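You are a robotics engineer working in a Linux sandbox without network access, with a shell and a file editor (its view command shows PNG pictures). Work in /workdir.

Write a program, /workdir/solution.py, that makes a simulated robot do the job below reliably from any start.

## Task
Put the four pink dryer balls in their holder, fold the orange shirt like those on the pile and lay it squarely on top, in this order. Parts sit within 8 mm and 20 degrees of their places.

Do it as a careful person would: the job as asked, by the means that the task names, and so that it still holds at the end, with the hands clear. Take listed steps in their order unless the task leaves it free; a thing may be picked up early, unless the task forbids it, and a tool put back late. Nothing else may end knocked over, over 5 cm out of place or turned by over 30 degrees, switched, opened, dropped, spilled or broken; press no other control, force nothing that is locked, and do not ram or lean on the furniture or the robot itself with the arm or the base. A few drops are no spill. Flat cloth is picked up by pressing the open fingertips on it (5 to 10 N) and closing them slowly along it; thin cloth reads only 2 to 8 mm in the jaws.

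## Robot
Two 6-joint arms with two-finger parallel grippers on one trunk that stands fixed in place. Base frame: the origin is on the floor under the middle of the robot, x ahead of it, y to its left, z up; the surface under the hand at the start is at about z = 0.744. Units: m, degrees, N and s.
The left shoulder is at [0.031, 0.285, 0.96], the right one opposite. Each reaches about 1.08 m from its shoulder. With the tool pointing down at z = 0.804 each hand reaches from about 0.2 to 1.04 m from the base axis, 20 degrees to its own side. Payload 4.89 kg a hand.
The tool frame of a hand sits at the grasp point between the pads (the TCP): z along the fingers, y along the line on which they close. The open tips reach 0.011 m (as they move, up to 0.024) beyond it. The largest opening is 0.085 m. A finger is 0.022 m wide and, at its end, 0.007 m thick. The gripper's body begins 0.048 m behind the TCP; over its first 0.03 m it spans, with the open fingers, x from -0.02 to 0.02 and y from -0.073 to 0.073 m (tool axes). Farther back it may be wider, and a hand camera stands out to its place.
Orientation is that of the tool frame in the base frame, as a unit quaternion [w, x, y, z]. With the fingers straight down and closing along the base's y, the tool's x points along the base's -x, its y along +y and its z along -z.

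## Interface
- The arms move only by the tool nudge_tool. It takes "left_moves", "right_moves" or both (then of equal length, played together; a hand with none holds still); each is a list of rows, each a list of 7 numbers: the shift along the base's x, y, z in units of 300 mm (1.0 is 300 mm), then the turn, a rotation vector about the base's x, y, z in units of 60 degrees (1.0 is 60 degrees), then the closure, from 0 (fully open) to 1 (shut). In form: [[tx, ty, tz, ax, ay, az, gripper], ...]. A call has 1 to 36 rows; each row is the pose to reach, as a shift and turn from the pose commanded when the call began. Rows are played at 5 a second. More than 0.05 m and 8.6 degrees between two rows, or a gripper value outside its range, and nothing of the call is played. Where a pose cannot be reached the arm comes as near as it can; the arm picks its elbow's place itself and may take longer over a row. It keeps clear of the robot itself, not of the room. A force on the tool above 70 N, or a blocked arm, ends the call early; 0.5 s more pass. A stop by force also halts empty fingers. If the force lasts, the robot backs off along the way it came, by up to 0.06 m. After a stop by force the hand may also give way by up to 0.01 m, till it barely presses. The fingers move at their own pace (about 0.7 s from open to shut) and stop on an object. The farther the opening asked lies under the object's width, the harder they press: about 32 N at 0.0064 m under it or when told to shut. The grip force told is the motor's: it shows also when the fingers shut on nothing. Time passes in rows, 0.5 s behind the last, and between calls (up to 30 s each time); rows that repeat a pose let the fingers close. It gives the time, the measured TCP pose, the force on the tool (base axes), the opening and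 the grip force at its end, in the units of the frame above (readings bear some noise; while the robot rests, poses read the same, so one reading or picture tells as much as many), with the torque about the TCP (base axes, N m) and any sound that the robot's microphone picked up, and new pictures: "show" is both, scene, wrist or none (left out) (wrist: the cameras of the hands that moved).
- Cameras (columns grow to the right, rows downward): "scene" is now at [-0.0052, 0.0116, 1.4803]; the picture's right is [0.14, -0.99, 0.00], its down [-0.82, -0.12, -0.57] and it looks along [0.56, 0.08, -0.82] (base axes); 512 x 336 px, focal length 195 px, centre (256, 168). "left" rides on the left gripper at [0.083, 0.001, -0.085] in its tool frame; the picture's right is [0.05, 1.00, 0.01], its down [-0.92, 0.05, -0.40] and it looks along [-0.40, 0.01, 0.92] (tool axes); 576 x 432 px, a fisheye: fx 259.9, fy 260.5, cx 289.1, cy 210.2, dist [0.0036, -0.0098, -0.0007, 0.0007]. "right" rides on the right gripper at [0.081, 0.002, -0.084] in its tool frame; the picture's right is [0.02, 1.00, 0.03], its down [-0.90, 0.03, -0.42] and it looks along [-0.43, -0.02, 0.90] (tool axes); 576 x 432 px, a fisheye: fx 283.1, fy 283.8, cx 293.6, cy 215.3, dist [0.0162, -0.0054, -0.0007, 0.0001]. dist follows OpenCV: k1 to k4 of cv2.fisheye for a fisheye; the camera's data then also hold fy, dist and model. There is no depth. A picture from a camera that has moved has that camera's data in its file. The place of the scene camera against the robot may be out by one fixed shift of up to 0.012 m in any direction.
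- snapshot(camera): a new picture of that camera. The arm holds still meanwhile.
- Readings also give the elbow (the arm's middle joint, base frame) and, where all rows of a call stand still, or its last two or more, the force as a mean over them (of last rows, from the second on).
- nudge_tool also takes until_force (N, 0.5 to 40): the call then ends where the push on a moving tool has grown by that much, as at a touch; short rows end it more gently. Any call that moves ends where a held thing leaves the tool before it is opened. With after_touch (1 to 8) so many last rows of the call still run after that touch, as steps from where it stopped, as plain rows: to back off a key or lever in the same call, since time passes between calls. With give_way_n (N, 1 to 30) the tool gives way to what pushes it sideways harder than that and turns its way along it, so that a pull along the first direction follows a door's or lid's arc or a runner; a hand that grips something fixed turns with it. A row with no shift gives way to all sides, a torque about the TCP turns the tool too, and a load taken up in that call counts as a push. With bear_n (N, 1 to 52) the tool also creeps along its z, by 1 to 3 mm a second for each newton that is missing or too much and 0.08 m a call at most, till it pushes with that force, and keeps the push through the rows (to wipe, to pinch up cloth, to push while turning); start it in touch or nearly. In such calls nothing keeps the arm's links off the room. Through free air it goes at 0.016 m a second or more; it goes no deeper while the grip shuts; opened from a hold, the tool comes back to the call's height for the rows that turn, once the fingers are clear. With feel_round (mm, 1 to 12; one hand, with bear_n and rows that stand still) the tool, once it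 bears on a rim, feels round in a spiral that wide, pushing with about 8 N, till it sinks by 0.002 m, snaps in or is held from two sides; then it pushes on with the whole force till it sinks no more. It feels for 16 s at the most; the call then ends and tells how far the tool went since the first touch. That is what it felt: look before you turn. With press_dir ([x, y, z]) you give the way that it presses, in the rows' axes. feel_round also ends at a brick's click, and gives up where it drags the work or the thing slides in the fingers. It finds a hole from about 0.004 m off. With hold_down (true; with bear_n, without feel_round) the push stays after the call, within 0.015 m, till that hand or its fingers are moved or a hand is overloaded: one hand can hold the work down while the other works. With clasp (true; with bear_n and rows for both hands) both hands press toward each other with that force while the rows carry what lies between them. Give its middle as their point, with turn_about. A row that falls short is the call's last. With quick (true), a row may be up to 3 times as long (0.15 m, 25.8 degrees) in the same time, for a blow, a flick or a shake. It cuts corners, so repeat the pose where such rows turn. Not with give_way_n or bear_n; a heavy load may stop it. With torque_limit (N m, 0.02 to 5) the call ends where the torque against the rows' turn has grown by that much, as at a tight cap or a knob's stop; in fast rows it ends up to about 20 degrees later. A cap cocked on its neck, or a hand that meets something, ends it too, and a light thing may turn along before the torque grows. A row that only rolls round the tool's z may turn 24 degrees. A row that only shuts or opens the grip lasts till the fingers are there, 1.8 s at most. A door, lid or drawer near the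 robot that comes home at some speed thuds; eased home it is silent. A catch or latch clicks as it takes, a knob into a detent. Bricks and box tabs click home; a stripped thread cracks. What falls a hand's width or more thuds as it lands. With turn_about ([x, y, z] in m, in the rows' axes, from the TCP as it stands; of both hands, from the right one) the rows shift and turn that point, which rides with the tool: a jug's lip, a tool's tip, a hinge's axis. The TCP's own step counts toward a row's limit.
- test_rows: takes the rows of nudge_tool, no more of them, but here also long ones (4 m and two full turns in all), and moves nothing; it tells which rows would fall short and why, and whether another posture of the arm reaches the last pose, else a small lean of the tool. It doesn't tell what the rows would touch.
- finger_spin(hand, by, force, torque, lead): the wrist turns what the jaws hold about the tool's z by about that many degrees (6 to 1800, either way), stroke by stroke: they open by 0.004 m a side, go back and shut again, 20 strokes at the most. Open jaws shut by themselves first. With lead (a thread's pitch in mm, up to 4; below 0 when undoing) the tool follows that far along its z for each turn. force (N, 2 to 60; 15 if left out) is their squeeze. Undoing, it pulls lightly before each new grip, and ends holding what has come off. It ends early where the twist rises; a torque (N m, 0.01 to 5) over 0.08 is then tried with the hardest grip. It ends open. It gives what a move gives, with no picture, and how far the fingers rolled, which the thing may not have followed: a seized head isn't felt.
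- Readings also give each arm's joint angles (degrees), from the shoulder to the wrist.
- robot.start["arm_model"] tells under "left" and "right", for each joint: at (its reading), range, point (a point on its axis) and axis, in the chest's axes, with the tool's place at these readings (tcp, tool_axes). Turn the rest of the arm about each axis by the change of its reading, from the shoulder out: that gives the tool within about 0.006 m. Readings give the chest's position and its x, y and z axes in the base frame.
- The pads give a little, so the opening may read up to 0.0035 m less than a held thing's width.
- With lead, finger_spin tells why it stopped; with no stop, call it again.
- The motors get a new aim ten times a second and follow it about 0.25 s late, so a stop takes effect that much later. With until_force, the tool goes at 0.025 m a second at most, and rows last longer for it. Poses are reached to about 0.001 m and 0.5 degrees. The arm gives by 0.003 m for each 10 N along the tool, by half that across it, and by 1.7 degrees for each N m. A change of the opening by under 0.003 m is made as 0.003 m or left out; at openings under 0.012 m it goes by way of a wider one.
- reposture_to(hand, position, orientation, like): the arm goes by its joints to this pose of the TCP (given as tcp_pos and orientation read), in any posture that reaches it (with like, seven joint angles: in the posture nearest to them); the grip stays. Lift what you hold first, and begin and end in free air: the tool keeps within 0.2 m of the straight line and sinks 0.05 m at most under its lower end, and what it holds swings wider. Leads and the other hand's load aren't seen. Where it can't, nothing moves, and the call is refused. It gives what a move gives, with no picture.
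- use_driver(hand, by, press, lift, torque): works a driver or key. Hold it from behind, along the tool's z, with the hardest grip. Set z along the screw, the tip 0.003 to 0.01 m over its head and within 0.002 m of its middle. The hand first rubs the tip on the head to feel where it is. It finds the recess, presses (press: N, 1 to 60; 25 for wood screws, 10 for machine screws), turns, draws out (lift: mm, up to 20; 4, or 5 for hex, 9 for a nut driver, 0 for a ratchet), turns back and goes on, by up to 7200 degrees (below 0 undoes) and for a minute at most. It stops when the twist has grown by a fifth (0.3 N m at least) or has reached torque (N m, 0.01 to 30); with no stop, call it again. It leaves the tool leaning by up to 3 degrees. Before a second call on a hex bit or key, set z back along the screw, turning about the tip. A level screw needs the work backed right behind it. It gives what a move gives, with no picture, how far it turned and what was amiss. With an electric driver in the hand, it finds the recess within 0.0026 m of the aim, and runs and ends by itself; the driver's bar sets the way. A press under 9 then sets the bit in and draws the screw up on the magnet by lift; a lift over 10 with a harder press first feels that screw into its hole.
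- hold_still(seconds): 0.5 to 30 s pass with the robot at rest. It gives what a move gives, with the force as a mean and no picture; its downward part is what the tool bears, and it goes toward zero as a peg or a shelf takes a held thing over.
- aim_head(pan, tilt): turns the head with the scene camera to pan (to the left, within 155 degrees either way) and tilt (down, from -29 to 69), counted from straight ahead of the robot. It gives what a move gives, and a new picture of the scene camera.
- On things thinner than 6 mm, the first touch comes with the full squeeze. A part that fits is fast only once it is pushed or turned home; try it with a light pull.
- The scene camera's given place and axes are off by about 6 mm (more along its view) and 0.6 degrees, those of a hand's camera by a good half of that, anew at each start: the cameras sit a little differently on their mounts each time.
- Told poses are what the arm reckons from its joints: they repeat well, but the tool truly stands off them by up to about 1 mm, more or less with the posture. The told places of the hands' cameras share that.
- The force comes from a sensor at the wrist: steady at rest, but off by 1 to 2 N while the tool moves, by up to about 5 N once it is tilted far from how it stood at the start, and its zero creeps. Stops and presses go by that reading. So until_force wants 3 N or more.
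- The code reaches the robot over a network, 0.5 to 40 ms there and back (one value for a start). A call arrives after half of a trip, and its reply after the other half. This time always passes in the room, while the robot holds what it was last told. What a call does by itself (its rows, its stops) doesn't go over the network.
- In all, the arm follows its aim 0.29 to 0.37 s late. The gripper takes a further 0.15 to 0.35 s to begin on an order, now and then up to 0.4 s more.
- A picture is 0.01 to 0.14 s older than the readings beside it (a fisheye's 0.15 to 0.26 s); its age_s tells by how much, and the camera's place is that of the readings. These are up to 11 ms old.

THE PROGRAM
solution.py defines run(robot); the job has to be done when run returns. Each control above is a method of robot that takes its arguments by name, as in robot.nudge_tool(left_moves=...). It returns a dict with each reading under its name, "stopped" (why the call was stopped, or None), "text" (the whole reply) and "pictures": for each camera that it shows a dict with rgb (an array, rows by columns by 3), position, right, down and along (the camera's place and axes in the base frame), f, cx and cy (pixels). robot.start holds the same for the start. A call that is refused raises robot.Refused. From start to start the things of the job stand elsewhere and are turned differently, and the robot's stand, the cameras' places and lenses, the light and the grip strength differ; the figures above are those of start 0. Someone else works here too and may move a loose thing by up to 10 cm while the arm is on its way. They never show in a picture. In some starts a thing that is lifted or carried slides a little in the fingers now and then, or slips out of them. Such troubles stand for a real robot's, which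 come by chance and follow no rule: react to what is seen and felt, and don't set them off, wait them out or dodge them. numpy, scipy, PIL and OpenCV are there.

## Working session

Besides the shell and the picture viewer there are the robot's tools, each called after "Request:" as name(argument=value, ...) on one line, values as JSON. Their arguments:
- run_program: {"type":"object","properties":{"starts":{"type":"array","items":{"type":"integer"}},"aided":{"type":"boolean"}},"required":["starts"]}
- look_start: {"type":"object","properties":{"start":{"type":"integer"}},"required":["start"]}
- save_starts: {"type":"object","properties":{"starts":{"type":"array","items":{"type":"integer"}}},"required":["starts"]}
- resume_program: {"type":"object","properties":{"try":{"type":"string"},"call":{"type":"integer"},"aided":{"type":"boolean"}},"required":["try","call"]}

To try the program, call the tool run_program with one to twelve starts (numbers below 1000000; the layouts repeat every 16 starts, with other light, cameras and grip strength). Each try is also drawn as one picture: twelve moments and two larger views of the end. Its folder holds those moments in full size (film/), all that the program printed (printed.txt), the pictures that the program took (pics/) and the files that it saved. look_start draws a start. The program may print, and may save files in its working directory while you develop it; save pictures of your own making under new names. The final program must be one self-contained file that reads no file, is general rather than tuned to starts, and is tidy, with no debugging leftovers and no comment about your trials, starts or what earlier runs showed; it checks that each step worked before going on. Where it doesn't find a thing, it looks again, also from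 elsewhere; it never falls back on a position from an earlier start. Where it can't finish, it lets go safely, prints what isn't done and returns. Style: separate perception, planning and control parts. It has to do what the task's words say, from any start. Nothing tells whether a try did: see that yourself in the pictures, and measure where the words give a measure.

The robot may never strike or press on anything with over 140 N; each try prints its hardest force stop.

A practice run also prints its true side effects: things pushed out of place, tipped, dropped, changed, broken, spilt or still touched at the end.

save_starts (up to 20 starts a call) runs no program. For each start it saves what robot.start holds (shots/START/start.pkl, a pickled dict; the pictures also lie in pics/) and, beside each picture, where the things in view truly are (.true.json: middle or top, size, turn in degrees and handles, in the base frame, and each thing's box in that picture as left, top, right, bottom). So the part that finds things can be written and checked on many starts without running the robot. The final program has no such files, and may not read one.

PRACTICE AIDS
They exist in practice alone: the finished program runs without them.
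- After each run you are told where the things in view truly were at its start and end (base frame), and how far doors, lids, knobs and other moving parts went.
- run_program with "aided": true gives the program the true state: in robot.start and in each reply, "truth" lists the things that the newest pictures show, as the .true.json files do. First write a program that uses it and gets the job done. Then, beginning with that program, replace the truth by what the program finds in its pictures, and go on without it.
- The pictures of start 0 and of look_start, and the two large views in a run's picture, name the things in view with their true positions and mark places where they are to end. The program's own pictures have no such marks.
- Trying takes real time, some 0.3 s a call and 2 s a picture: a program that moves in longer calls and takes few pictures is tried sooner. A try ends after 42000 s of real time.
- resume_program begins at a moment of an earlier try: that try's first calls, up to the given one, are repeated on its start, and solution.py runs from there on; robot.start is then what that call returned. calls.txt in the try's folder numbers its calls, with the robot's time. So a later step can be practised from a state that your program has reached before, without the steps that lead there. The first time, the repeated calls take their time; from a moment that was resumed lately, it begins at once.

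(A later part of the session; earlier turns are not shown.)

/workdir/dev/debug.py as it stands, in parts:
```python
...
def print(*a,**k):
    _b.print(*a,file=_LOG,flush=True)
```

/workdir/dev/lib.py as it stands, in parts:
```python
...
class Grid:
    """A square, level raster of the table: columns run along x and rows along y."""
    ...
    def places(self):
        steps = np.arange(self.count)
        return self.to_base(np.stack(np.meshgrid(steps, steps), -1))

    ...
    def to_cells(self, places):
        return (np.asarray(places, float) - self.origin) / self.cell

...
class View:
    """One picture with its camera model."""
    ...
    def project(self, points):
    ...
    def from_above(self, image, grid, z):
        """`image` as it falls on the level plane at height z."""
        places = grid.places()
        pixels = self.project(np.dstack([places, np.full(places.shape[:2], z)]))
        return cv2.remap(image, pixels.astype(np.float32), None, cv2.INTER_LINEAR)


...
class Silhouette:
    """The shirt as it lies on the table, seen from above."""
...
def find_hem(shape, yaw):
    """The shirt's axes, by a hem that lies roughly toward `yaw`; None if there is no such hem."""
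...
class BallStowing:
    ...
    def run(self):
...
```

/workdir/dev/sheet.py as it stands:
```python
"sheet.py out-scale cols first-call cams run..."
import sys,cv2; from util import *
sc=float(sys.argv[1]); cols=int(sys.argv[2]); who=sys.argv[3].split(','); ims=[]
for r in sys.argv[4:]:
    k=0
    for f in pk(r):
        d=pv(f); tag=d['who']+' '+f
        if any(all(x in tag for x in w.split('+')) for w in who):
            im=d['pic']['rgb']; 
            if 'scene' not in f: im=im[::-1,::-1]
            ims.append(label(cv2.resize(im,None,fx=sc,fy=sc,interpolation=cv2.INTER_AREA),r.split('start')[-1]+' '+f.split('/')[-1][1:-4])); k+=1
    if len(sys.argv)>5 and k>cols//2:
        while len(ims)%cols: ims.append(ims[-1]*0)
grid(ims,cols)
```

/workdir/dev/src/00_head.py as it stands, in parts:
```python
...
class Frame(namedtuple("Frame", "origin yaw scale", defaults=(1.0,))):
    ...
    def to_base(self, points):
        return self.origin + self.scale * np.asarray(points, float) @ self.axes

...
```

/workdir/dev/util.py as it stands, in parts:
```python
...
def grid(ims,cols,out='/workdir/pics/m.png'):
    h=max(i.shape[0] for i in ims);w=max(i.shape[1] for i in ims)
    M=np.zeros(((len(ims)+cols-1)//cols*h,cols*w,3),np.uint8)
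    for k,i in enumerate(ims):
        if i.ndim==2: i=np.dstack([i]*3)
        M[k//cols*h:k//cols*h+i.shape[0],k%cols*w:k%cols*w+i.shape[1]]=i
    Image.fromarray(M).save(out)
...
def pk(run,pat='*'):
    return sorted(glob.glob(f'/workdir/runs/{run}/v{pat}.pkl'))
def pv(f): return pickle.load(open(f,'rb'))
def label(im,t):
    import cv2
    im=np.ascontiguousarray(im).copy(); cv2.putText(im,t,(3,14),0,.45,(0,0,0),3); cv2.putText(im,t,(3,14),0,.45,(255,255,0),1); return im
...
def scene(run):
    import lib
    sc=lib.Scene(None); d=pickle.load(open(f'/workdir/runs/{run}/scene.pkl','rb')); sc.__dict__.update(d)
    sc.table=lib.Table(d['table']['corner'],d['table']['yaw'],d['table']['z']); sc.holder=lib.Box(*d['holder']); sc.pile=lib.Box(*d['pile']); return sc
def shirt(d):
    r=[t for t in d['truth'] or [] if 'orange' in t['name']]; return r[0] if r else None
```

Request:
run_program(starts=[0,2,3,4,5,6,7,8,9,10,13,15], aided=true)

```text
start 0: the program ran to its end; ended at 252 s after 140 calls; force stops 0; side effects: none; picture: runs/007_start0/film.png
truly, at the start (base frame, m): ball holder middle [0.684, -0.283, 0.757], turned -80.0 degrees; dryer ball middle [0.582, -0.088, 0.768], turned -127.0 degrees; dryer ball middle [0.403, -0.247, 0.768], turned 171.0 degrees; dryer ball middle [0.496, 0.024, 0.768], turned -160.0 degrees; dryer ball middle [0.658, -0.06, 0.768], turned -97.0 degrees; orange toddler shirt middle [0.428, 0.218, 0.768], its own corners (two of the hem, then the upper outer ends) [[0.349, 0.179, 0.746], [0.334, 0.252, 0.747], [0.42, 0.305, 0.747], [0.494, 0.202, 0.745]], the middle of its top edge [0.468, 0.296, 0.76], 20% lying open; folded toddler shirt middle [0.486, -0.468, 0.804]; folded toddler shirt middle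 [0.491, -0.464, 0.78]; folded toddler shirt middle [0.482, -0.465, 0.756]
truly, at the end (base frame, m): ball holder middle [0.684, -0.283, 0.757], turned -80.0 degrees; dryer ball middle [0.707, -0.246, 0.773], turned 179.0 degrees; dryer ball middle [0.65, -0.258, 0.772], turned 132.0 degrees; dryer ball middle [0.661, -0.315, 0.772], turned 135.0 degrees; dryer ball middle [0.717, -0.305, 0.772], turned -151.0 degrees; orange toddler shirt middle [0.753, 0.09, 0.761], its own corners (two of the hem, then the upper outer ends) [[0.763, 0.155, 0.76], [0.677, 0.06, 0.767], [0.813, 0.031, 0.752], [0.797, 0.142, 0.77]], the middle of its top edge [0.776, 0.053, 0.767], 19% lying open; folded toddler shirt middle [0.486, -0.468, 0.804]; folded toddler shirt middle [0.491, -0.464, 0.78]; folded toddler shirt middle [0.482, -0.465, 0.756]

start 2: the program ran to its end; ended at 284 s after 140 calls; force stops 0; side effects: none; picture: runs/007_start2/film.png
truly, at the start (base frame, m): ball holder middle [0.86, -0.274, 0.749], turned -161.0 degrees; dryer ball middle [0.685, 0.015, 0.761], turned -179.0 degrees; dryer ball middle [0.662, -0.165, 0.761], turned -22.0 degrees; dryer ball middle [0.843, -0.018, 0.761], turned -44.0 degrees; dryer ball middle [0.54, -0.084, 0.761], turned 67.0 degrees; orange toddler shirt middle [0.598, 0.26, 0.759], its own corners (two of the hem, then the upper outer ends) [[0.54, 0.194, 0.737], [0.498, 0.256, 0.738], [0.558, 0.337, 0.738], [0.665, 0.27, 0.737]], the middle of its top edge [0.606, 0.348, 0.751], 20% lying open; folded toddler shirt middle [0.634, -0.407, 0.795]; folded toddler shirt middle [0.635, -0.401, 0.771]; folded toddler shirt middle [0.629, -0.408, 0.747]
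truly, at the end (base frame, m): ball holder middle [0.861, -0.274, 0.749], turned -161.0 degrees; dryer ball middle [0.843, -0.308, 0.765], turned 133.0 degrees; dryer ball middle [0.902, -0.294, 0.765], turned -55.0 degrees; dryer ball middle [0.879, -0.234, 0.765], turned -81.0 degrees; dryer ball middle [0.821, -0.252, 0.765], turned 27.0 degrees; orange toddler shirt middle [0.805, 0.146, 0.755], its own corners (two of the hem, then the upper outer ends) [[0.797, 0.112, 0.741], [0.802, 0.142, 0.743], [0.812, 0.077, 0.749], [0.894, 0.149, 0.737]], the middle of its top edge [0.843, 0.107, 0.774], 19% lying open; folded toddler shirt middle [0.634, -0.407, 0.795]; folded toddler shirt middle [0.635, -0.401, 0.771]; folded toddler shirt middle [0.629, -0.408, 0.747]

start 3: the program ran to its end; ended at 242 s after 134 calls; force stops 0; side effects: none; picture: runs/007_start3/film.png
truly, at the start (base frame, m): ball holder middle [0.83, -0.195, 0.745], turned 117.0 degrees; dryer ball middle [0.606, 0.072, 0.757], turned 41.0 degrees; dryer ball middle [0.518, 0.143, 0.757], turned -152.0 degrees; dryer ball middle [0.754, -0.04, 0.757], turned 53.0 degrees; dryer ball middle [0.46, -0.062, 0.757], turned -132.0 degrees; orange toddler shirt middle [0.44, 0.441, 0.755], its own corners (two of the hem, then the upper outer ends) [[0.357, 0.41, 0.734], [0.349, 0.484, 0.735], [0.441, 0.528, 0.734], [0.503, 0.418, 0.733]], the middle of its top edge [0.488, 0.514, 0.747], 20% lying open; folded toddler shirt middle [0.558, -0.23, 0.792]; folded toddler shirt middle [0.564, -0.228, 0.767]; folded toddler shirt middle [0.555, -0.226, 0.744]
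truly, at the end (base frame, m): ball holder middle [0.83, -0.195, 0.745], turned 117.0 degrees; dryer ball middle [0.843, -0.151, 0.761], turned 14.0 degrees; dryer ball middle [0.791, -0.182, 0.761], turned 154.0 degrees; dryer ball middle [0.867, -0.206, 0.761], turned 18.0 degrees; dryer ball middle [0.815, -0.232, 0.761], turned -154.0 degrees; orange toddler shirt middle [0.763, 0.149, 0.749], its own corners (two of the hem, then the upper outer ends) [[0.77, 0.13, 0.746], [0.797, 0.184, 0.741], [0.785, 0.098, 0.747], [0.799, 0.149, 0.754]], the middle of its top edge [0.799, 0.14, 0.771], 21% lying open; folded toddler shirt middle [0.558, -0.23, 0.792]

start 4: the program ran to its end; ended at 234 s after 134 calls; force stops 0; side effects: none; picture: runs/007_start4/film.png
truly, at the start (base frame, m): ball holder middle [0.969, -0.306, 0.761], turned -117.0 degrees; dryer ball middle [0.683, -0.09, 0.773], turned -77.0 degrees; dryer ball middle [0.778, -0.166, 0.773], turned -97.0 degrees; dryer ball middle [0.918, -0.033, 0.773], turned 178.0 degrees; dryer ball middle [0.773, -0.071, 0.773], turned -17.0 degrees; orange toddler shirt middle [0.711, 0.249, 0.771], its own corners (two of the hem, then the upper outer ends) [[0.622, 0.24, 0.75], [0.634, 0.314, 0.751], [0.733, 0.333, 0.751], [0.766, 0.21, 0.749]], the middle of its top edge [0.776, 0.307, 0.764], 20% lying open; folded toddler shirt middle [0.669, -0.382, 0.808]; folded toddler shirt middle [0.674, -0.379, 0.783]; folded toddler shirt middle [0.666, -0.378, 0.76]
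truly, at the end (base frame, m): ball holder middle [0.969, -0.306, 0.761], turned -117.0 degrees; dryer ball middle [0.926, -0.319, 0.777], turned -80.0 degrees; dryer ball middle [1.008, -0.288, 0.778], turned -48.0 degrees; dryer ball middle [0.978, -0.345, 0.777], turned 176.0 degrees; dryer ball middle [0.96, -0.263, 0.777], turned -16.0 degrees; orange toddler shirt middle [0.874, 0.073, 0.763], its own corners (two of the hem, then the upper outer ends) [[0.88, 0.014, 0.762], [0.894, 0.124, 0.753], [0.915, 0.075, 0.765], [0.909, 0.069, 0.775]], the middle of its top edge [0.977, 0.067, 0.758], 29% lying open; folded toddler shirt middle [0.669, -0.382, 0.808]; folded toddler shirt middle [0.674, -0.379, 0.783]; folded toddler shirt middle [0.666, -0.378, 0.76]

start 5: the program ran to its end; ended at 196 s after 112 calls; force stops 0; side effects: none; picture: runs/007_start5/film.png
truly, at the start (base frame, m): ball holder middle [0.926, -0.492, 0.743], turned -158.0 degrees; dryer ball middle [0.711, -0.198, 0.754], turned -11.0 degrees; dryer ball middle [0.836, -0.13, 0.754], turned 171.0 degrees; dryer ball middle [0.78, -0.228, 0.754], turned 66.0 degrees; dryer ball middle [0.625, -0.197, 0.754], turned -25.0 degrees; orange toddler shirt middle [0.743, 0.158, 0.754], its own corners (two of the hem, then the upper outer ends) [[0.658, 0.182, 0.732], [0.696, 0.246, 0.733], [0.795, 0.227, 0.733], [0.781, 0.102, 0.731]], the middle of its top edge [0.825, 0.188, 0.746], 20% lying open; folded toddler shirt middle [0.66, -0.368, 0.79]; folded toddler shirt middle [0.662, -0.362, 0.766]; folded toddler shirt middle [0.656, -0.368, 0.742]
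truly, at the end (base frame, m): ball holder middle [0.926, -0.492, 0.743], turned -158.0 degrees; dryer ball middle [0.94, -0.457, 0.758], turned -62.0 degrees; dryer ball middle [0.908, -0.529, 0.758], turned 145.0 degrees; dryer ball middle [0.966, -0.51, 0.758], turned 34.0 degrees; dryer ball middle [0.888, -0.473, 0.758], turned -101.0 degrees; orange toddler shirt middle [0.723, 0.048, 0.74], its own corners (two of the hem, then the upper outer ends) [[0.694, 0.175, 0.734], [0.667, -0.035, 0.732], [0.638, -0.061, 0.738], [0.668, 0.192, 0.737]], the middle of its top edge [0.603, 0.06, 0.732], 62% lying open; folded toddler shirt middle [0.66, -0.368, 0.79]; folded toddler shirt middle [0.662, -0.362, 0.766]; folded toddler shirt middle [0.656, -0.368, 0.742]

start 6: the program ran to its end; ended at 249 s after 140 calls; force stops 0; side effects: none; picture: runs/007_start6/film.png
truly, at the start (base frame, m): ball holder middle [0.731, -0.234, 0.752], turned -97.0 degrees; dryer ball middle [0.556, -0.113, 0.764], turned 97.0 degrees; dryer ball middle [0.586, -0.024, 0.764], turned 163.0 degrees; dryer ball middle [0.488, -0.012, 0.764], turned -6.0 degrees; dryer ball middle [0.347, -0.155, 0.764], turned -15.0 degrees; orange toddler shirt middle [0.373, 0.31, 0.762], its own corners (two of the hem, then the upper outer ends) [[0.292, 0.274, 0.741], [0.28, 0.348, 0.742], [0.369, 0.397, 0.741], [0.438, 0.29, 0.74]], the middle of its top edge [0.417, 0.385, 0.755], 20% lying open; folded toddler shirt middle [0.394, -0.337, 0.799]; folded toddler shirt middle [0.393, -0.331, 0.774]; folded toddler shirt middle [0.39, -0.339, 0.751]
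truly, at the end (base frame, m): ball holder middle [0.731, -0.234, 0.752], turned -97.0 degrees; dryer ball middle [0.764, -0.204, 0.768], turned 116.0 degrees; dryer ball middle [0.754, -0.266, 0.768], turned 168.0 degrees; dryer ball middle [0.705, -0.198, 0.768], turned -9.0 degrees; dryer ball middle [0.697, -0.263, 0.768], turned -46.0 degrees; orange toddler shirt middle [0.656, 0.192, 0.752], its own corners (two of the hem, then the upper outer ends) [[0.628, 0.288, 0.756], [0.6, 0.146, 0.777], [0.546, 0.172, 0.76], [0.566, 0.241, 0.746]], the middle of its top edge [0.568, 0.258, 0.741], 32% lying open; folded toddler shirt middle [0.394, -0.337, 0.799]; folded toddler shirt middle [0.393, -0.331, 0.774]; folded toddler shirt middle [0.39, -0.339, 0.751]

start 7: the program ran to its end; ended at 276 s after 140 calls; force stops 0; side effects: none; picture: runs/007_start7/film.png
truly, at the start (base frame, m): ball holder middle [0.724, -0.264, 0.756], turned -169.0 degrees; dryer ball middle [0.691, -0.062, 0.767], turned -5.0 degrees; dryer ball middle [0.638, 0.041, 0.767], turned 153.0 degrees; dryer ball middle [0.571, -0.085, 0.767], turned -133.0 degrees; dryer ball middle [0.392, -0.091, 0.767], turned 54.0 degrees; orange toddler shirt middle [0.468, 0.377, 0.766], its own corners (two of the hem, then the upper outer ends) [[0.398, 0.323, 0.745], [0.369, 0.392, 0.746], [0.444, 0.46, 0.745], [0.536, 0.373, 0.744]], the middle of its top edge [0.493, 0.461, 0.758], 20% lying open; folded toddler shirt middle [0.517, -0.346, 0.803]; folded toddler shirt middle [0.523, -0.343, 0.778]; folded toddler shirt middle [0.514, -0.342, 0.755]
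truly, at the end (base frame, m): ball holder middle [0.724, -0.264, 0.756], turned -169.0 degrees; dryer ball middle [0.751, -0.228, 0.771], turned -43.0 degrees; dryer ball middle [0.691, -0.243, 0.771], turned 98.0 degrees; dryer ball middle [0.757, -0.29, 0.771], turned 174.0 degrees; dryer ball middle [0.7, -0.299, 0.771], turned -6.0 degrees; orange toddler shirt middle [0.763, 0.114, 0.76], its own corners (two of the hem, then the upper outer ends) [[0.78, 0.104, 0.749], [0.794, 0.156, 0.75], [0.807, 0.085, 0.748], [0.83, 0.088, 0.754]], the middle of its top edge [0.863, 0.07, 0.744], 20% lying open; folded toddler shirt middle [0.517, -0.346, 0.803]; folded toddler shirt middle [0.523, -0.343, 0.778]; folded toddler shirt middle [0.514, -0.342, 0.755]

start 8: the program ran to its end; ended at 251 s after 140 calls; force stops 0; side effects: none; picture: runs/007_start8/film.png
truly, at the start (base frame, m): ball holder middle [0.824, -0.499, 0.75], turned -24.0 degrees; dryer ball middle [0.657, -0.349, 0.763], turned 97.0 degrees; dryer ball middle [0.607, -0.296, 0.763], turned -33.0 degrees; dryer ball middle [0.463, -0.311, 0.763], turned -7.0 degrees; dryer ball middle [0.851, -0.298, 0.763], turned -106.0 degrees; orange toddler shirt middle [0.549, 0.108, 0.759], its own corners (two of the hem, then the upper outer ends) [[0.461, 0.115, 0.738], [0.485, 0.185, 0.739], [0.586, 0.187, 0.738], [0.597, 0.061, 0.737]], the middle of its top edge [0.624, 0.155, 0.752], 20% lying open; folded toddler shirt middle [0.495, -0.55, 0.796]; folded toddler shirt middle [0.493, -0.544, 0.771]; folded toddler shirt middle [0.49, -0.552, 0.748]
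truly, at the end (base frame, m): ball holder middle [0.824, -0.499, 0.75], turned -24.0 degrees; dryer ball middle [0.839, -0.536, 0.767], turned 129.0 degrees; dryer ball middle [0.812, -0.459, 0.767], turned -13.0 degrees; dryer ball middle [0.782, -0.518, 0.767], turned 14.0 degrees; dryer ball middle [0.864, -0.485, 0.767], turned -90.0 degrees; orange toddler shirt middle [0.776, 0.012, 0.753], its own corners (two of the hem, then the upper outer ends) [[0.729, 0.066, 0.762], [0.733, -0.031, 0.747], [0.858, -0.069, 0.753], [0.865, 0.058, 0.751]], the middle of its top edge [0.885, 0.008, 0.743], 24% lying open; folded toddler shirt middle [0.495, -0.55, 0.796]; folded toddler shirt middle [0.493, -0.544, 0.771]; folded toddler shirt middle [0.49, -0.552, 0.748]

start 9: the program ran to its end; ended at 258 s after 134 calls; force stops 0; side effects: none; picture: runs/007_start9/film.png
truly, at the start (base frame, m): ball holder middle [0.987, -0.341, 0.756], turned 78.0 degrees; dryer ball middle [0.868, -0.101, 0.767], turned -90.0 degrees; dryer ball middle [0.759, -0.166, 0.767], turned -80.0 degrees; dryer ball middle [0.668, -0.098, 0.767], turned -71.0 degrees; dryer ball middle [0.716, -0.216, 0.767], turned -53.0 degrees; orange toddler shirt middle [0.776, 0.304, 0.767], its own corners (two of the hem, then the upper outer ends) [[0.688, 0.315, 0.745], [0.716, 0.384, 0.746], [0.817, 0.38, 0.746], [0.821, 0.254, 0.744]], the middle of its top edge [0.853, 0.346, 0.759], 20% lying open; folded toddler shirt middle [0.62, -0.429, 0.803]; folded toddler shirt middle [0.62, -0.423, 0.779]; folded toddler shirt middle [0.616, -0.43, 0.755]
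truly, at the end (base frame, m): ball holder middle [0.987, -0.341, 0.756], turned 78.0 degrees; dryer ball middle [1.021, -0.318, 0.771], turned -80.0 degrees; dryer ball middle [1.008, -0.373, 0.771], turned -71.0 degrees; dryer ball middle [0.95, -0.366, 0.771], turned -53.0 degrees; dryer ball middle [0.963, -0.31, 0.771], turned -32.0 degrees; orange toddler shirt middle [0.88, -0.027, 0.76], its own corners (two of the hem, then the upper outer ends) [[0.907, -0.082, 0.75], [0.881, -0.014, 0.758], [0.896, -0.071, 0.761], [0.919, -0.008, 0.765]], the middle of its top edge [0.924, -0.043, 0.784], 19% lying open

start 10: the program ran to its end; ended at 235 s after 134 calls; force stops 0; side effects: none; picture: runs/007_start10/film.png
truly, at the start (base frame, m): ball holder middle [0.953, -0.386, 0.75], turned 41.0 degrees; dryer ball middle [0.736, 0.025, 0.762], turned -5.0 degrees; dryer ball middle [0.825, -0.167, 0.762], turned -126.0 degrees; dryer ball middle [0.727, -0.095, 0.762], turned -161.0 degrees; dryer ball middle [0.452, -0.058, 0.762], turned 140.0 degrees; orange toddler shirt middle [0.651, 0.229, 0.76], its own corners (two of the hem, then the upper outer ends) [[0.572, 0.188, 0.739], [0.556, 0.261, 0.74], [0.641, 0.315, 0.739], [0.717, 0.214, 0.738]], the middle of its top edge [0.69, 0.308, 0.752], 20% lying open; folded toddler shirt middle [0.582, -0.39, 0.797]; folded toddler shirt middle [0.579, -0.384, 0.772]; folded toddler shirt middle [0.578, -0.392, 0.749]
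truly, at the end (base frame, m): ball holder middle [0.953, -0.385, 0.75], turned 41.0 degrees; dryer ball middle [0.949, -0.428, 0.766], turned -36.0 degrees; dryer ball middle [0.993, -0.385, 0.766], turned -133.0 degrees; dryer ball middle [0.954, -0.341, 0.766], turned -179.0 degrees; dryer ball middle [0.916, -0.382, 0.767], turned 90.0 degrees; orange toddler shirt middle [0.793, 0.065, 0.758], its own corners (two of the hem, then the upper outer ends) [[0.779, 0.146, 0.754], [0.821, -0.002, 0.756], [0.854, 0.115, 0.745], [0.772, 0.061, 0.75]], the middle of its top edge [0.868, 0.112, 0.758], 17% lying open; folded toddler shirt middle [0.582, -0.39, 0.797]; folded toddler shirt middle [0.579, -0.384, 0.772]; folded toddler shirt middle [0.578, -0.392, 0.749]

start 13: the program ran to its end; ended at 185 s after 112 calls; force stops 0; side effects: none; picture: runs/007_start13/film.png
truly, at the start (base frame, m): ball holder middle [0.892, -0.342, 0.751], turned 47.0 degrees; dryer ball middle [0.728, -0.075, 0.763], turned -41.0 degrees; dryer ball middle [0.537, -0.139, 0.763], turned 103.0 degrees; dryer ball middle [0.688, -0.281, 0.763], turned 92.0 degrees; dryer ball middle [0.586, -0.248, 0.763], turned 154.0 degrees; orange toddler shirt middle [0.663, 0.139, 0.761], its own corners (two of the hem, then the upper outer ends) [[0.579, 0.111, 0.74], [0.573, 0.185, 0.741], [0.666, 0.226, 0.74], [0.725, 0.114, 0.739]], the middle of its top edge [0.713, 0.211, 0.754], 20% lying open; folded toddler shirt middle [0.515, -0.499, 0.798]; folded toddler shirt middle [0.512, -0.494, 0.773]; folded toddler shirt middle [0.511, -0.502, 0.75]
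truly, at the end (base frame, m): ball holder middle [0.892, -0.342, 0.751], turned 47.0 degrees; dryer ball middle [0.89, -0.295, 0.767], turned -66.0 degrees; dryer ball middle [0.855, -0.343, 0.767], turned 84.0 degrees; dryer ball middle [0.934, -0.34, 0.767], turned 91.0 degrees; dryer ball middle [0.894, -0.379, 0.767], turned 152.0 degrees; orange toddler shirt middle [0.635, 0.075, 0.746], its own corners (two of the hem, then the upper outer ends) [[0.637, 0.177, 0.744], [0.765, -0.076, 0.745], [0.5, -0.027, 0.739], [0.543, 0.185, 0.762]], the middle of its top edge [0.478, 0.11, 0.74], 63% lying open; folded toddler shirt middle [0.515, -0.499, 0.798]; folded toddler shirt middle [0.512, -0.494, 0.773]; folded toddler shirt middle [0.511, -0.502, 0.75]

start 15: the program ran to its end; ended at 169 s after 112 calls; force stops 0; side effects: none; picture: runs/007_start15/film.png
truly, at the start (base frame, m): ball holder middle [0.976, -0.068, 0.751], turned -109.0 degrees; dryer ball middle [0.911, 0.183, 0.763], turned -149.0 degrees; dryer ball middle [0.774, 0.227, 0.763], turned -154.0 degrees; dryer ball middle [0.806, 0.098, 0.763], turned -76.0 degrees; dryer ball middle [0.643, 0.293, 0.763], turned 5.0 degrees; orange toddler shirt middle [0.621, 0.543, 0.76], its own corners (two of the hem, then the upper outer ends) [[0.536, 0.52, 0.739], [0.535, 0.595, 0.74], [0.63, 0.629, 0.739], [0.682, 0.514, 0.738]], the middle of its top edge [0.677, 0.611, 0.753], 20% lying open; folded toddler shirt middle [0.643, -0.087, 0.797]; folded toddler shirt middle [0.648, -0.083, 0.772]; folded toddler shirt middle [0.64, -0.084, 0.749]
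truly, at the end (base frame, m): ball holder middle [0.976, -0.068, 0.751], turned -109.0 degrees; dryer ball middle [0.99, -0.111, 0.768], turned -169.0 degrees; dryer ball middle [0.957, -0.024, 0.768], turned -166.0 degrees; dryer ball middle [1.019, -0.054, 0.768], turned -78.0 degrees; dryer ball middle [0.938, -0.093, 0.768], turned -22.0 degrees; orange toddler shirt middle [0.537, 0.478, 0.747], its own corners (two of the hem, then the upper outer ends) [[0.485, 0.869, 0.741], [0.479, 0.12, 0.739], [0.61, 0.325, 0.754], [0.507, 0.615, 0.741]], the middle of its top edge [0.527, 0.455, 0.767], 37% lying open
```

```bash
cd /workdir/dev; cat > tops.py <<'E'
"tops.py cell halfwidth halfheight first:last run... : top views, one row per run"
import sys,cv2; from util import *; from lib import *
cell,hw,hh=map(float,sys.argv[1:4]); sl=slice(*[int(x) if x else None for x in sys.argv[4].split(':')]); rows=[]
for r in sys.argv[5:]:
    sc=scene(r); ims=[]
    fs=[f for f in pk(r) if 'scene' not in f and pv(f)['who'].startswith('view<')][sl]
    for f in fs:
        d=pv(f); v=View(d['pic']); S=Silhouette(v,sc.table,v.pos[:2],sc.z+.004)
        if not S.area: continue
        c=(S.places.min(0)+S.places.max(0))/2; H=max(hw,hh); G=Grid(c,H,cell); im=v.from_above(v.rgb,G,sc.z+.004); t=shirt(d)
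        if t:
            for i,p in enumerate(t['own_corners']+[t['neck']]): cv2.circle(im,tuple(G.to_cells(p[:2]).astype(int).tolist()),3,[(255,0,0),(0,200,0),(0,0,255),(0,0,0),(255,255,255)][i],1)
        im=up(im); a,b=int((H-hh)/cell),int((H-hw)/cell); im=im[a:len(im)-a,b:len(im)-b]
        im=np.clip(im*(225/np.percentile(im[...,0],60)),0,255).astype(np.uint8)
        ims.append(label(im,r.split('start')[-1]+' '+f.split('/')[-1][1:6]))
    rows.append(ims)
n=max(map(len,rows)); w=int(2*hw/cell); per=max(1,1700//(n*w))
grid([i for r in rows if r for i in r+[r[0]*0]*(n-len(r))],n*per)
E
for s in 0 2 3 4 5 6 7 8 9 10 13 15; do echo $s $(grep -E '^(LENGTH|SPAN|STUCK)' ../runs/007_start$s/log.txt | cut -c1-12) $(grep -o 'real=[0-9]*' ../runs/007_start$s/log.txt | tail -1); done; python3 tops.py 0.0028 0.39 0.27 0:4 007_start{0,2,3,4,5,6,7,8,9,10,13,15}
```

```text
0 LENGTH 0.464 LENGTH 0.864 SPAN 0.75625 real=2324
2 LENGTH 0.384 LENGTH 0.708 SPAN 0.72830 real=2567
3 LENGTH 0.412 LENGTH 0.744 SPAN 0.75620 real=2158
4 LENGTH 0.42 LENGTH 0.868 SPAN 0.74781 real=2031
5 LENGTH 0.368 LENGTH 0.72 SPAN 0.75833 real=1847
6 LENGTH 0.396 LENGTH 0.84 SPAN 0.72641 real=2376
7 LENGTH 0.348 LENGTH 0.772 SPAN 0.75422 real=2562
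8 LENGTH 0.344 LENGTH 0.744 SPAN 0.75141 real=2181
9 LENGTH 0.364 LENGTH 0.728 SPAN 0.75501 real=2303
10 LENGTH 0.412 LENGTH 0.896 SPAN 0.76016 real=2205
13 LENGTH 0.344 LENGTH 0.784 SPAN 0.75497 real=1648
15 LENGTH 0.432 LENGTH 0.744 SPAN 0.764 STUCK no hem real=938
```

View /workdir/pics/m.png

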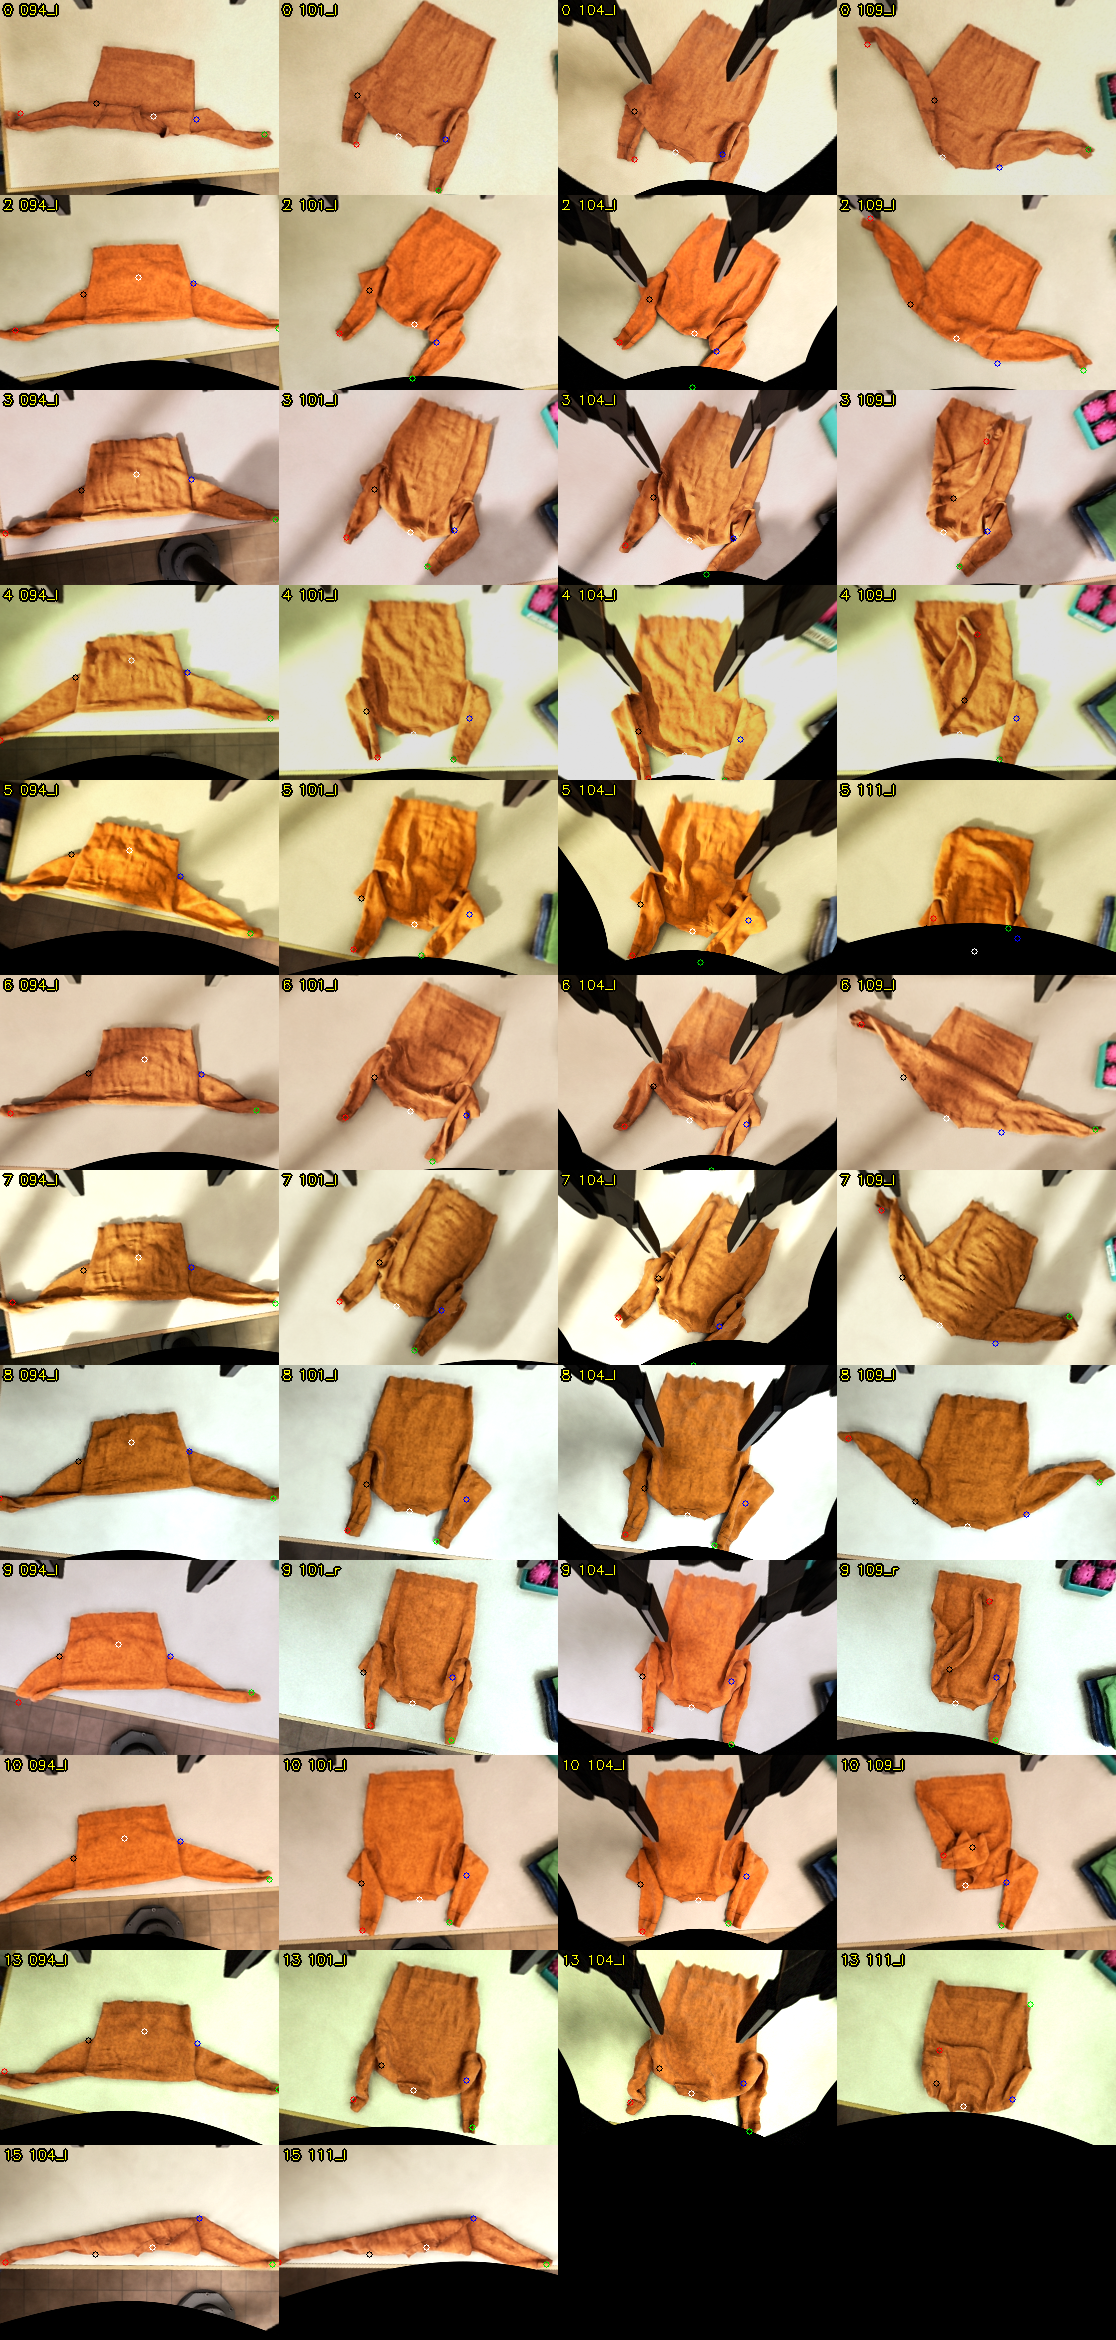

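```bash
cd /workdir/dev; python3 tops.py 0.0017 0.26 0.21 4:9 007_start{0,8,6,2,7,3,4,9}
```

```text
(no output)
```

View /workdir/pics/m.png

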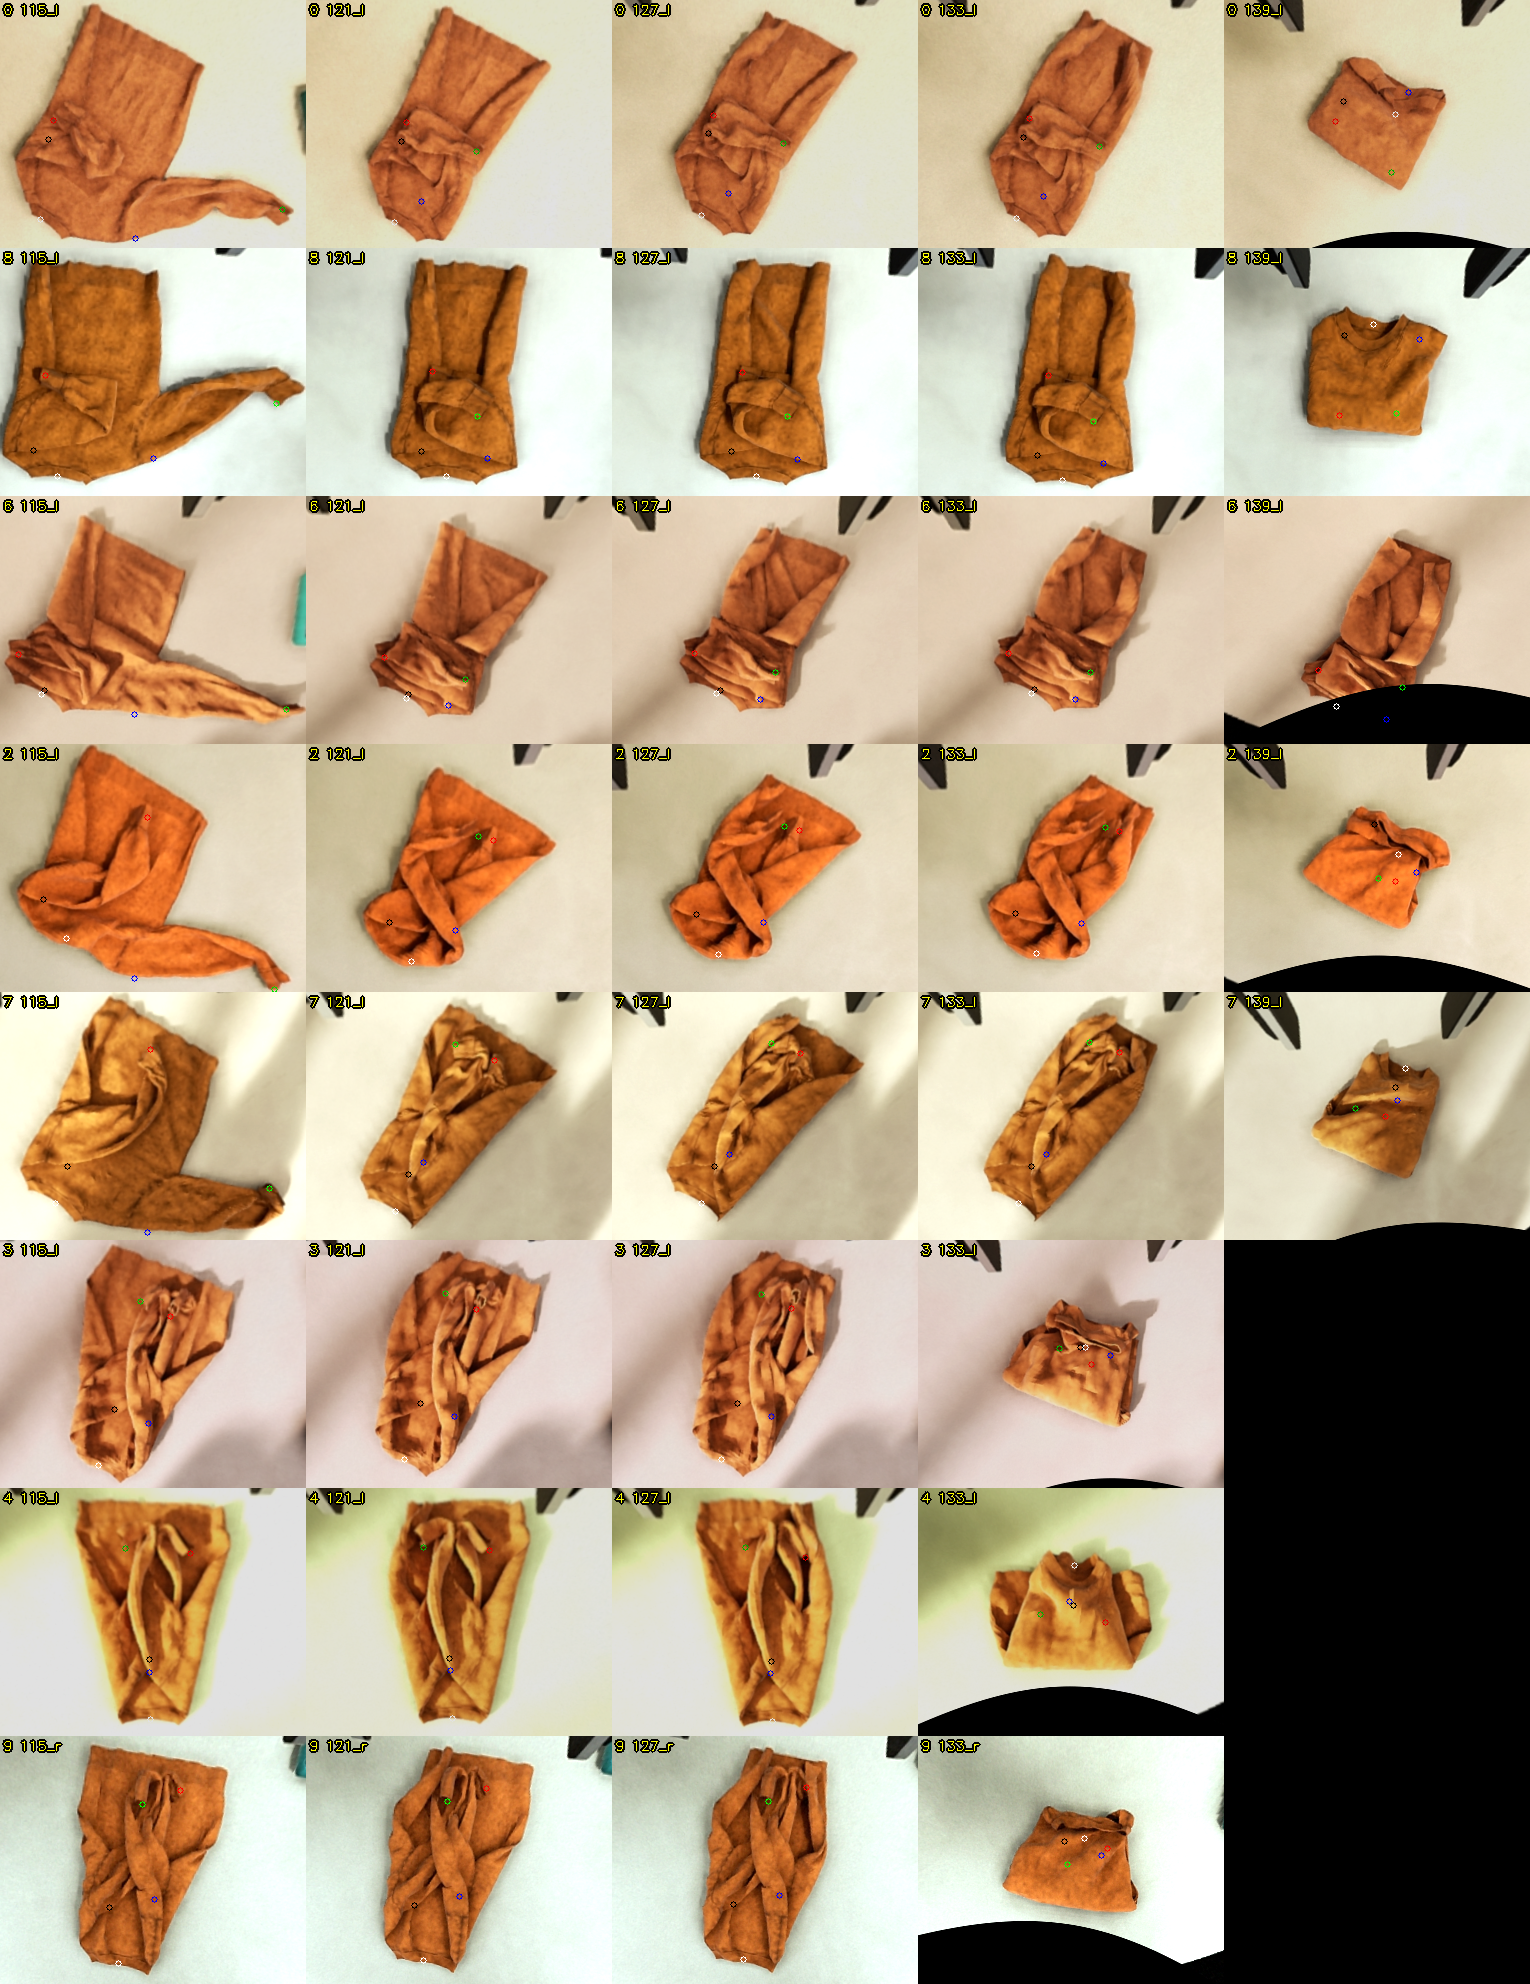

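```bash
cd /workdir/dev; cat >> util.py <<'E'
def inframe(v,F,z,u0,u1,v0,v1,cell,lines=0.05):
    "picture in the shirt's axes: hem up, +u left"
    import cv2
    U,V=np.meshgrid(np.arange(u1,u0,-cell),np.arange(v1,v0,-cell)); P=F._replace(scale=1).to_base(np.dstack([U,V]))
    im=cv2.remap(v.rgb,v.project(np.dstack([P,np.full(U.shape,z)])).astype(np.float32),None,cv2.INTER_CUBIC)
    im=np.clip(im*(225/max(np.percentile(im[...,0],60),40)),0,255).astype(np.uint8)
    px=lambda p:np.round((np.array([u1,v1])-p)/cell).astype(int)
    if lines:
        for a in np.arange(-.5,.5,lines):
            for b in np.arange(-.5,.5,lines): cv2.circle(im,tuple(px(np.array([a,b])).tolist()),2 if abs(a)<1e-6 or abs(b)<1e-6 else 1,(0,0,255),-1)
    return im,px
def views(r): return [f for f in pk(r) if 'scene' not in f and pv(f)['who'].startswith('view<')]
E
python3 - <<'E'
import cv2; from util import *; from lib import *
ims=[]
for s in (0,2,7,8):
    r=f'007_start{s}'; sc=scene(r); d=pv(views(r)[3]); v=View(d['pic']); S=Silhouette(v,sc.table,v.pos[:2],sc.z+.003); F=find_hem(S,-15); print(F)
    ims.append(inframe(v,F,sc.z+.003,-.41,.41,-.2,.22,.001)[0])
grid(ims,2)
E
cp ../pics/m.png ../pics/a.png; python3 sheet.py 0.8 4 scene+v098,scene+v098 007_start{0,2,3,4,5,6,7,8,9,10,13}
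```

```text
Frame(origin=array([0.67155372, 0.1272432 ]), yaw=np.float64(-28.171934639740726), scale=np.float64(0.9467590855459899))
Frame(origin=array([0.72696717, 0.20443631]), yaw=np.float64(-32.158222023939686), scale=np.float64(0.970259233853385))
Frame(origin=array([0.68604821, 0.16969114]), yaw=np.float64(-30.407293195187037), scale=np.float64(0.8782699218009603))
Frame(origin=array([0.67869345, 0.02403712]), yaw=np.float64(-6.546430790359068), scale=np.float64(0.9987297909009044))Traceback (most recent call last):
  File "/workdir/dev/sheet.py", line 14, in <module>
    grid(ims,cols)
    ~~~~^^^^^^^^^^
  File "/workdir/dev/util.py", line 13, in grid
    h=max(i.shape[0] for i in ims);w=max(i.shape[1] for i in ims)
ValueError: max() iterable argument is empty
```

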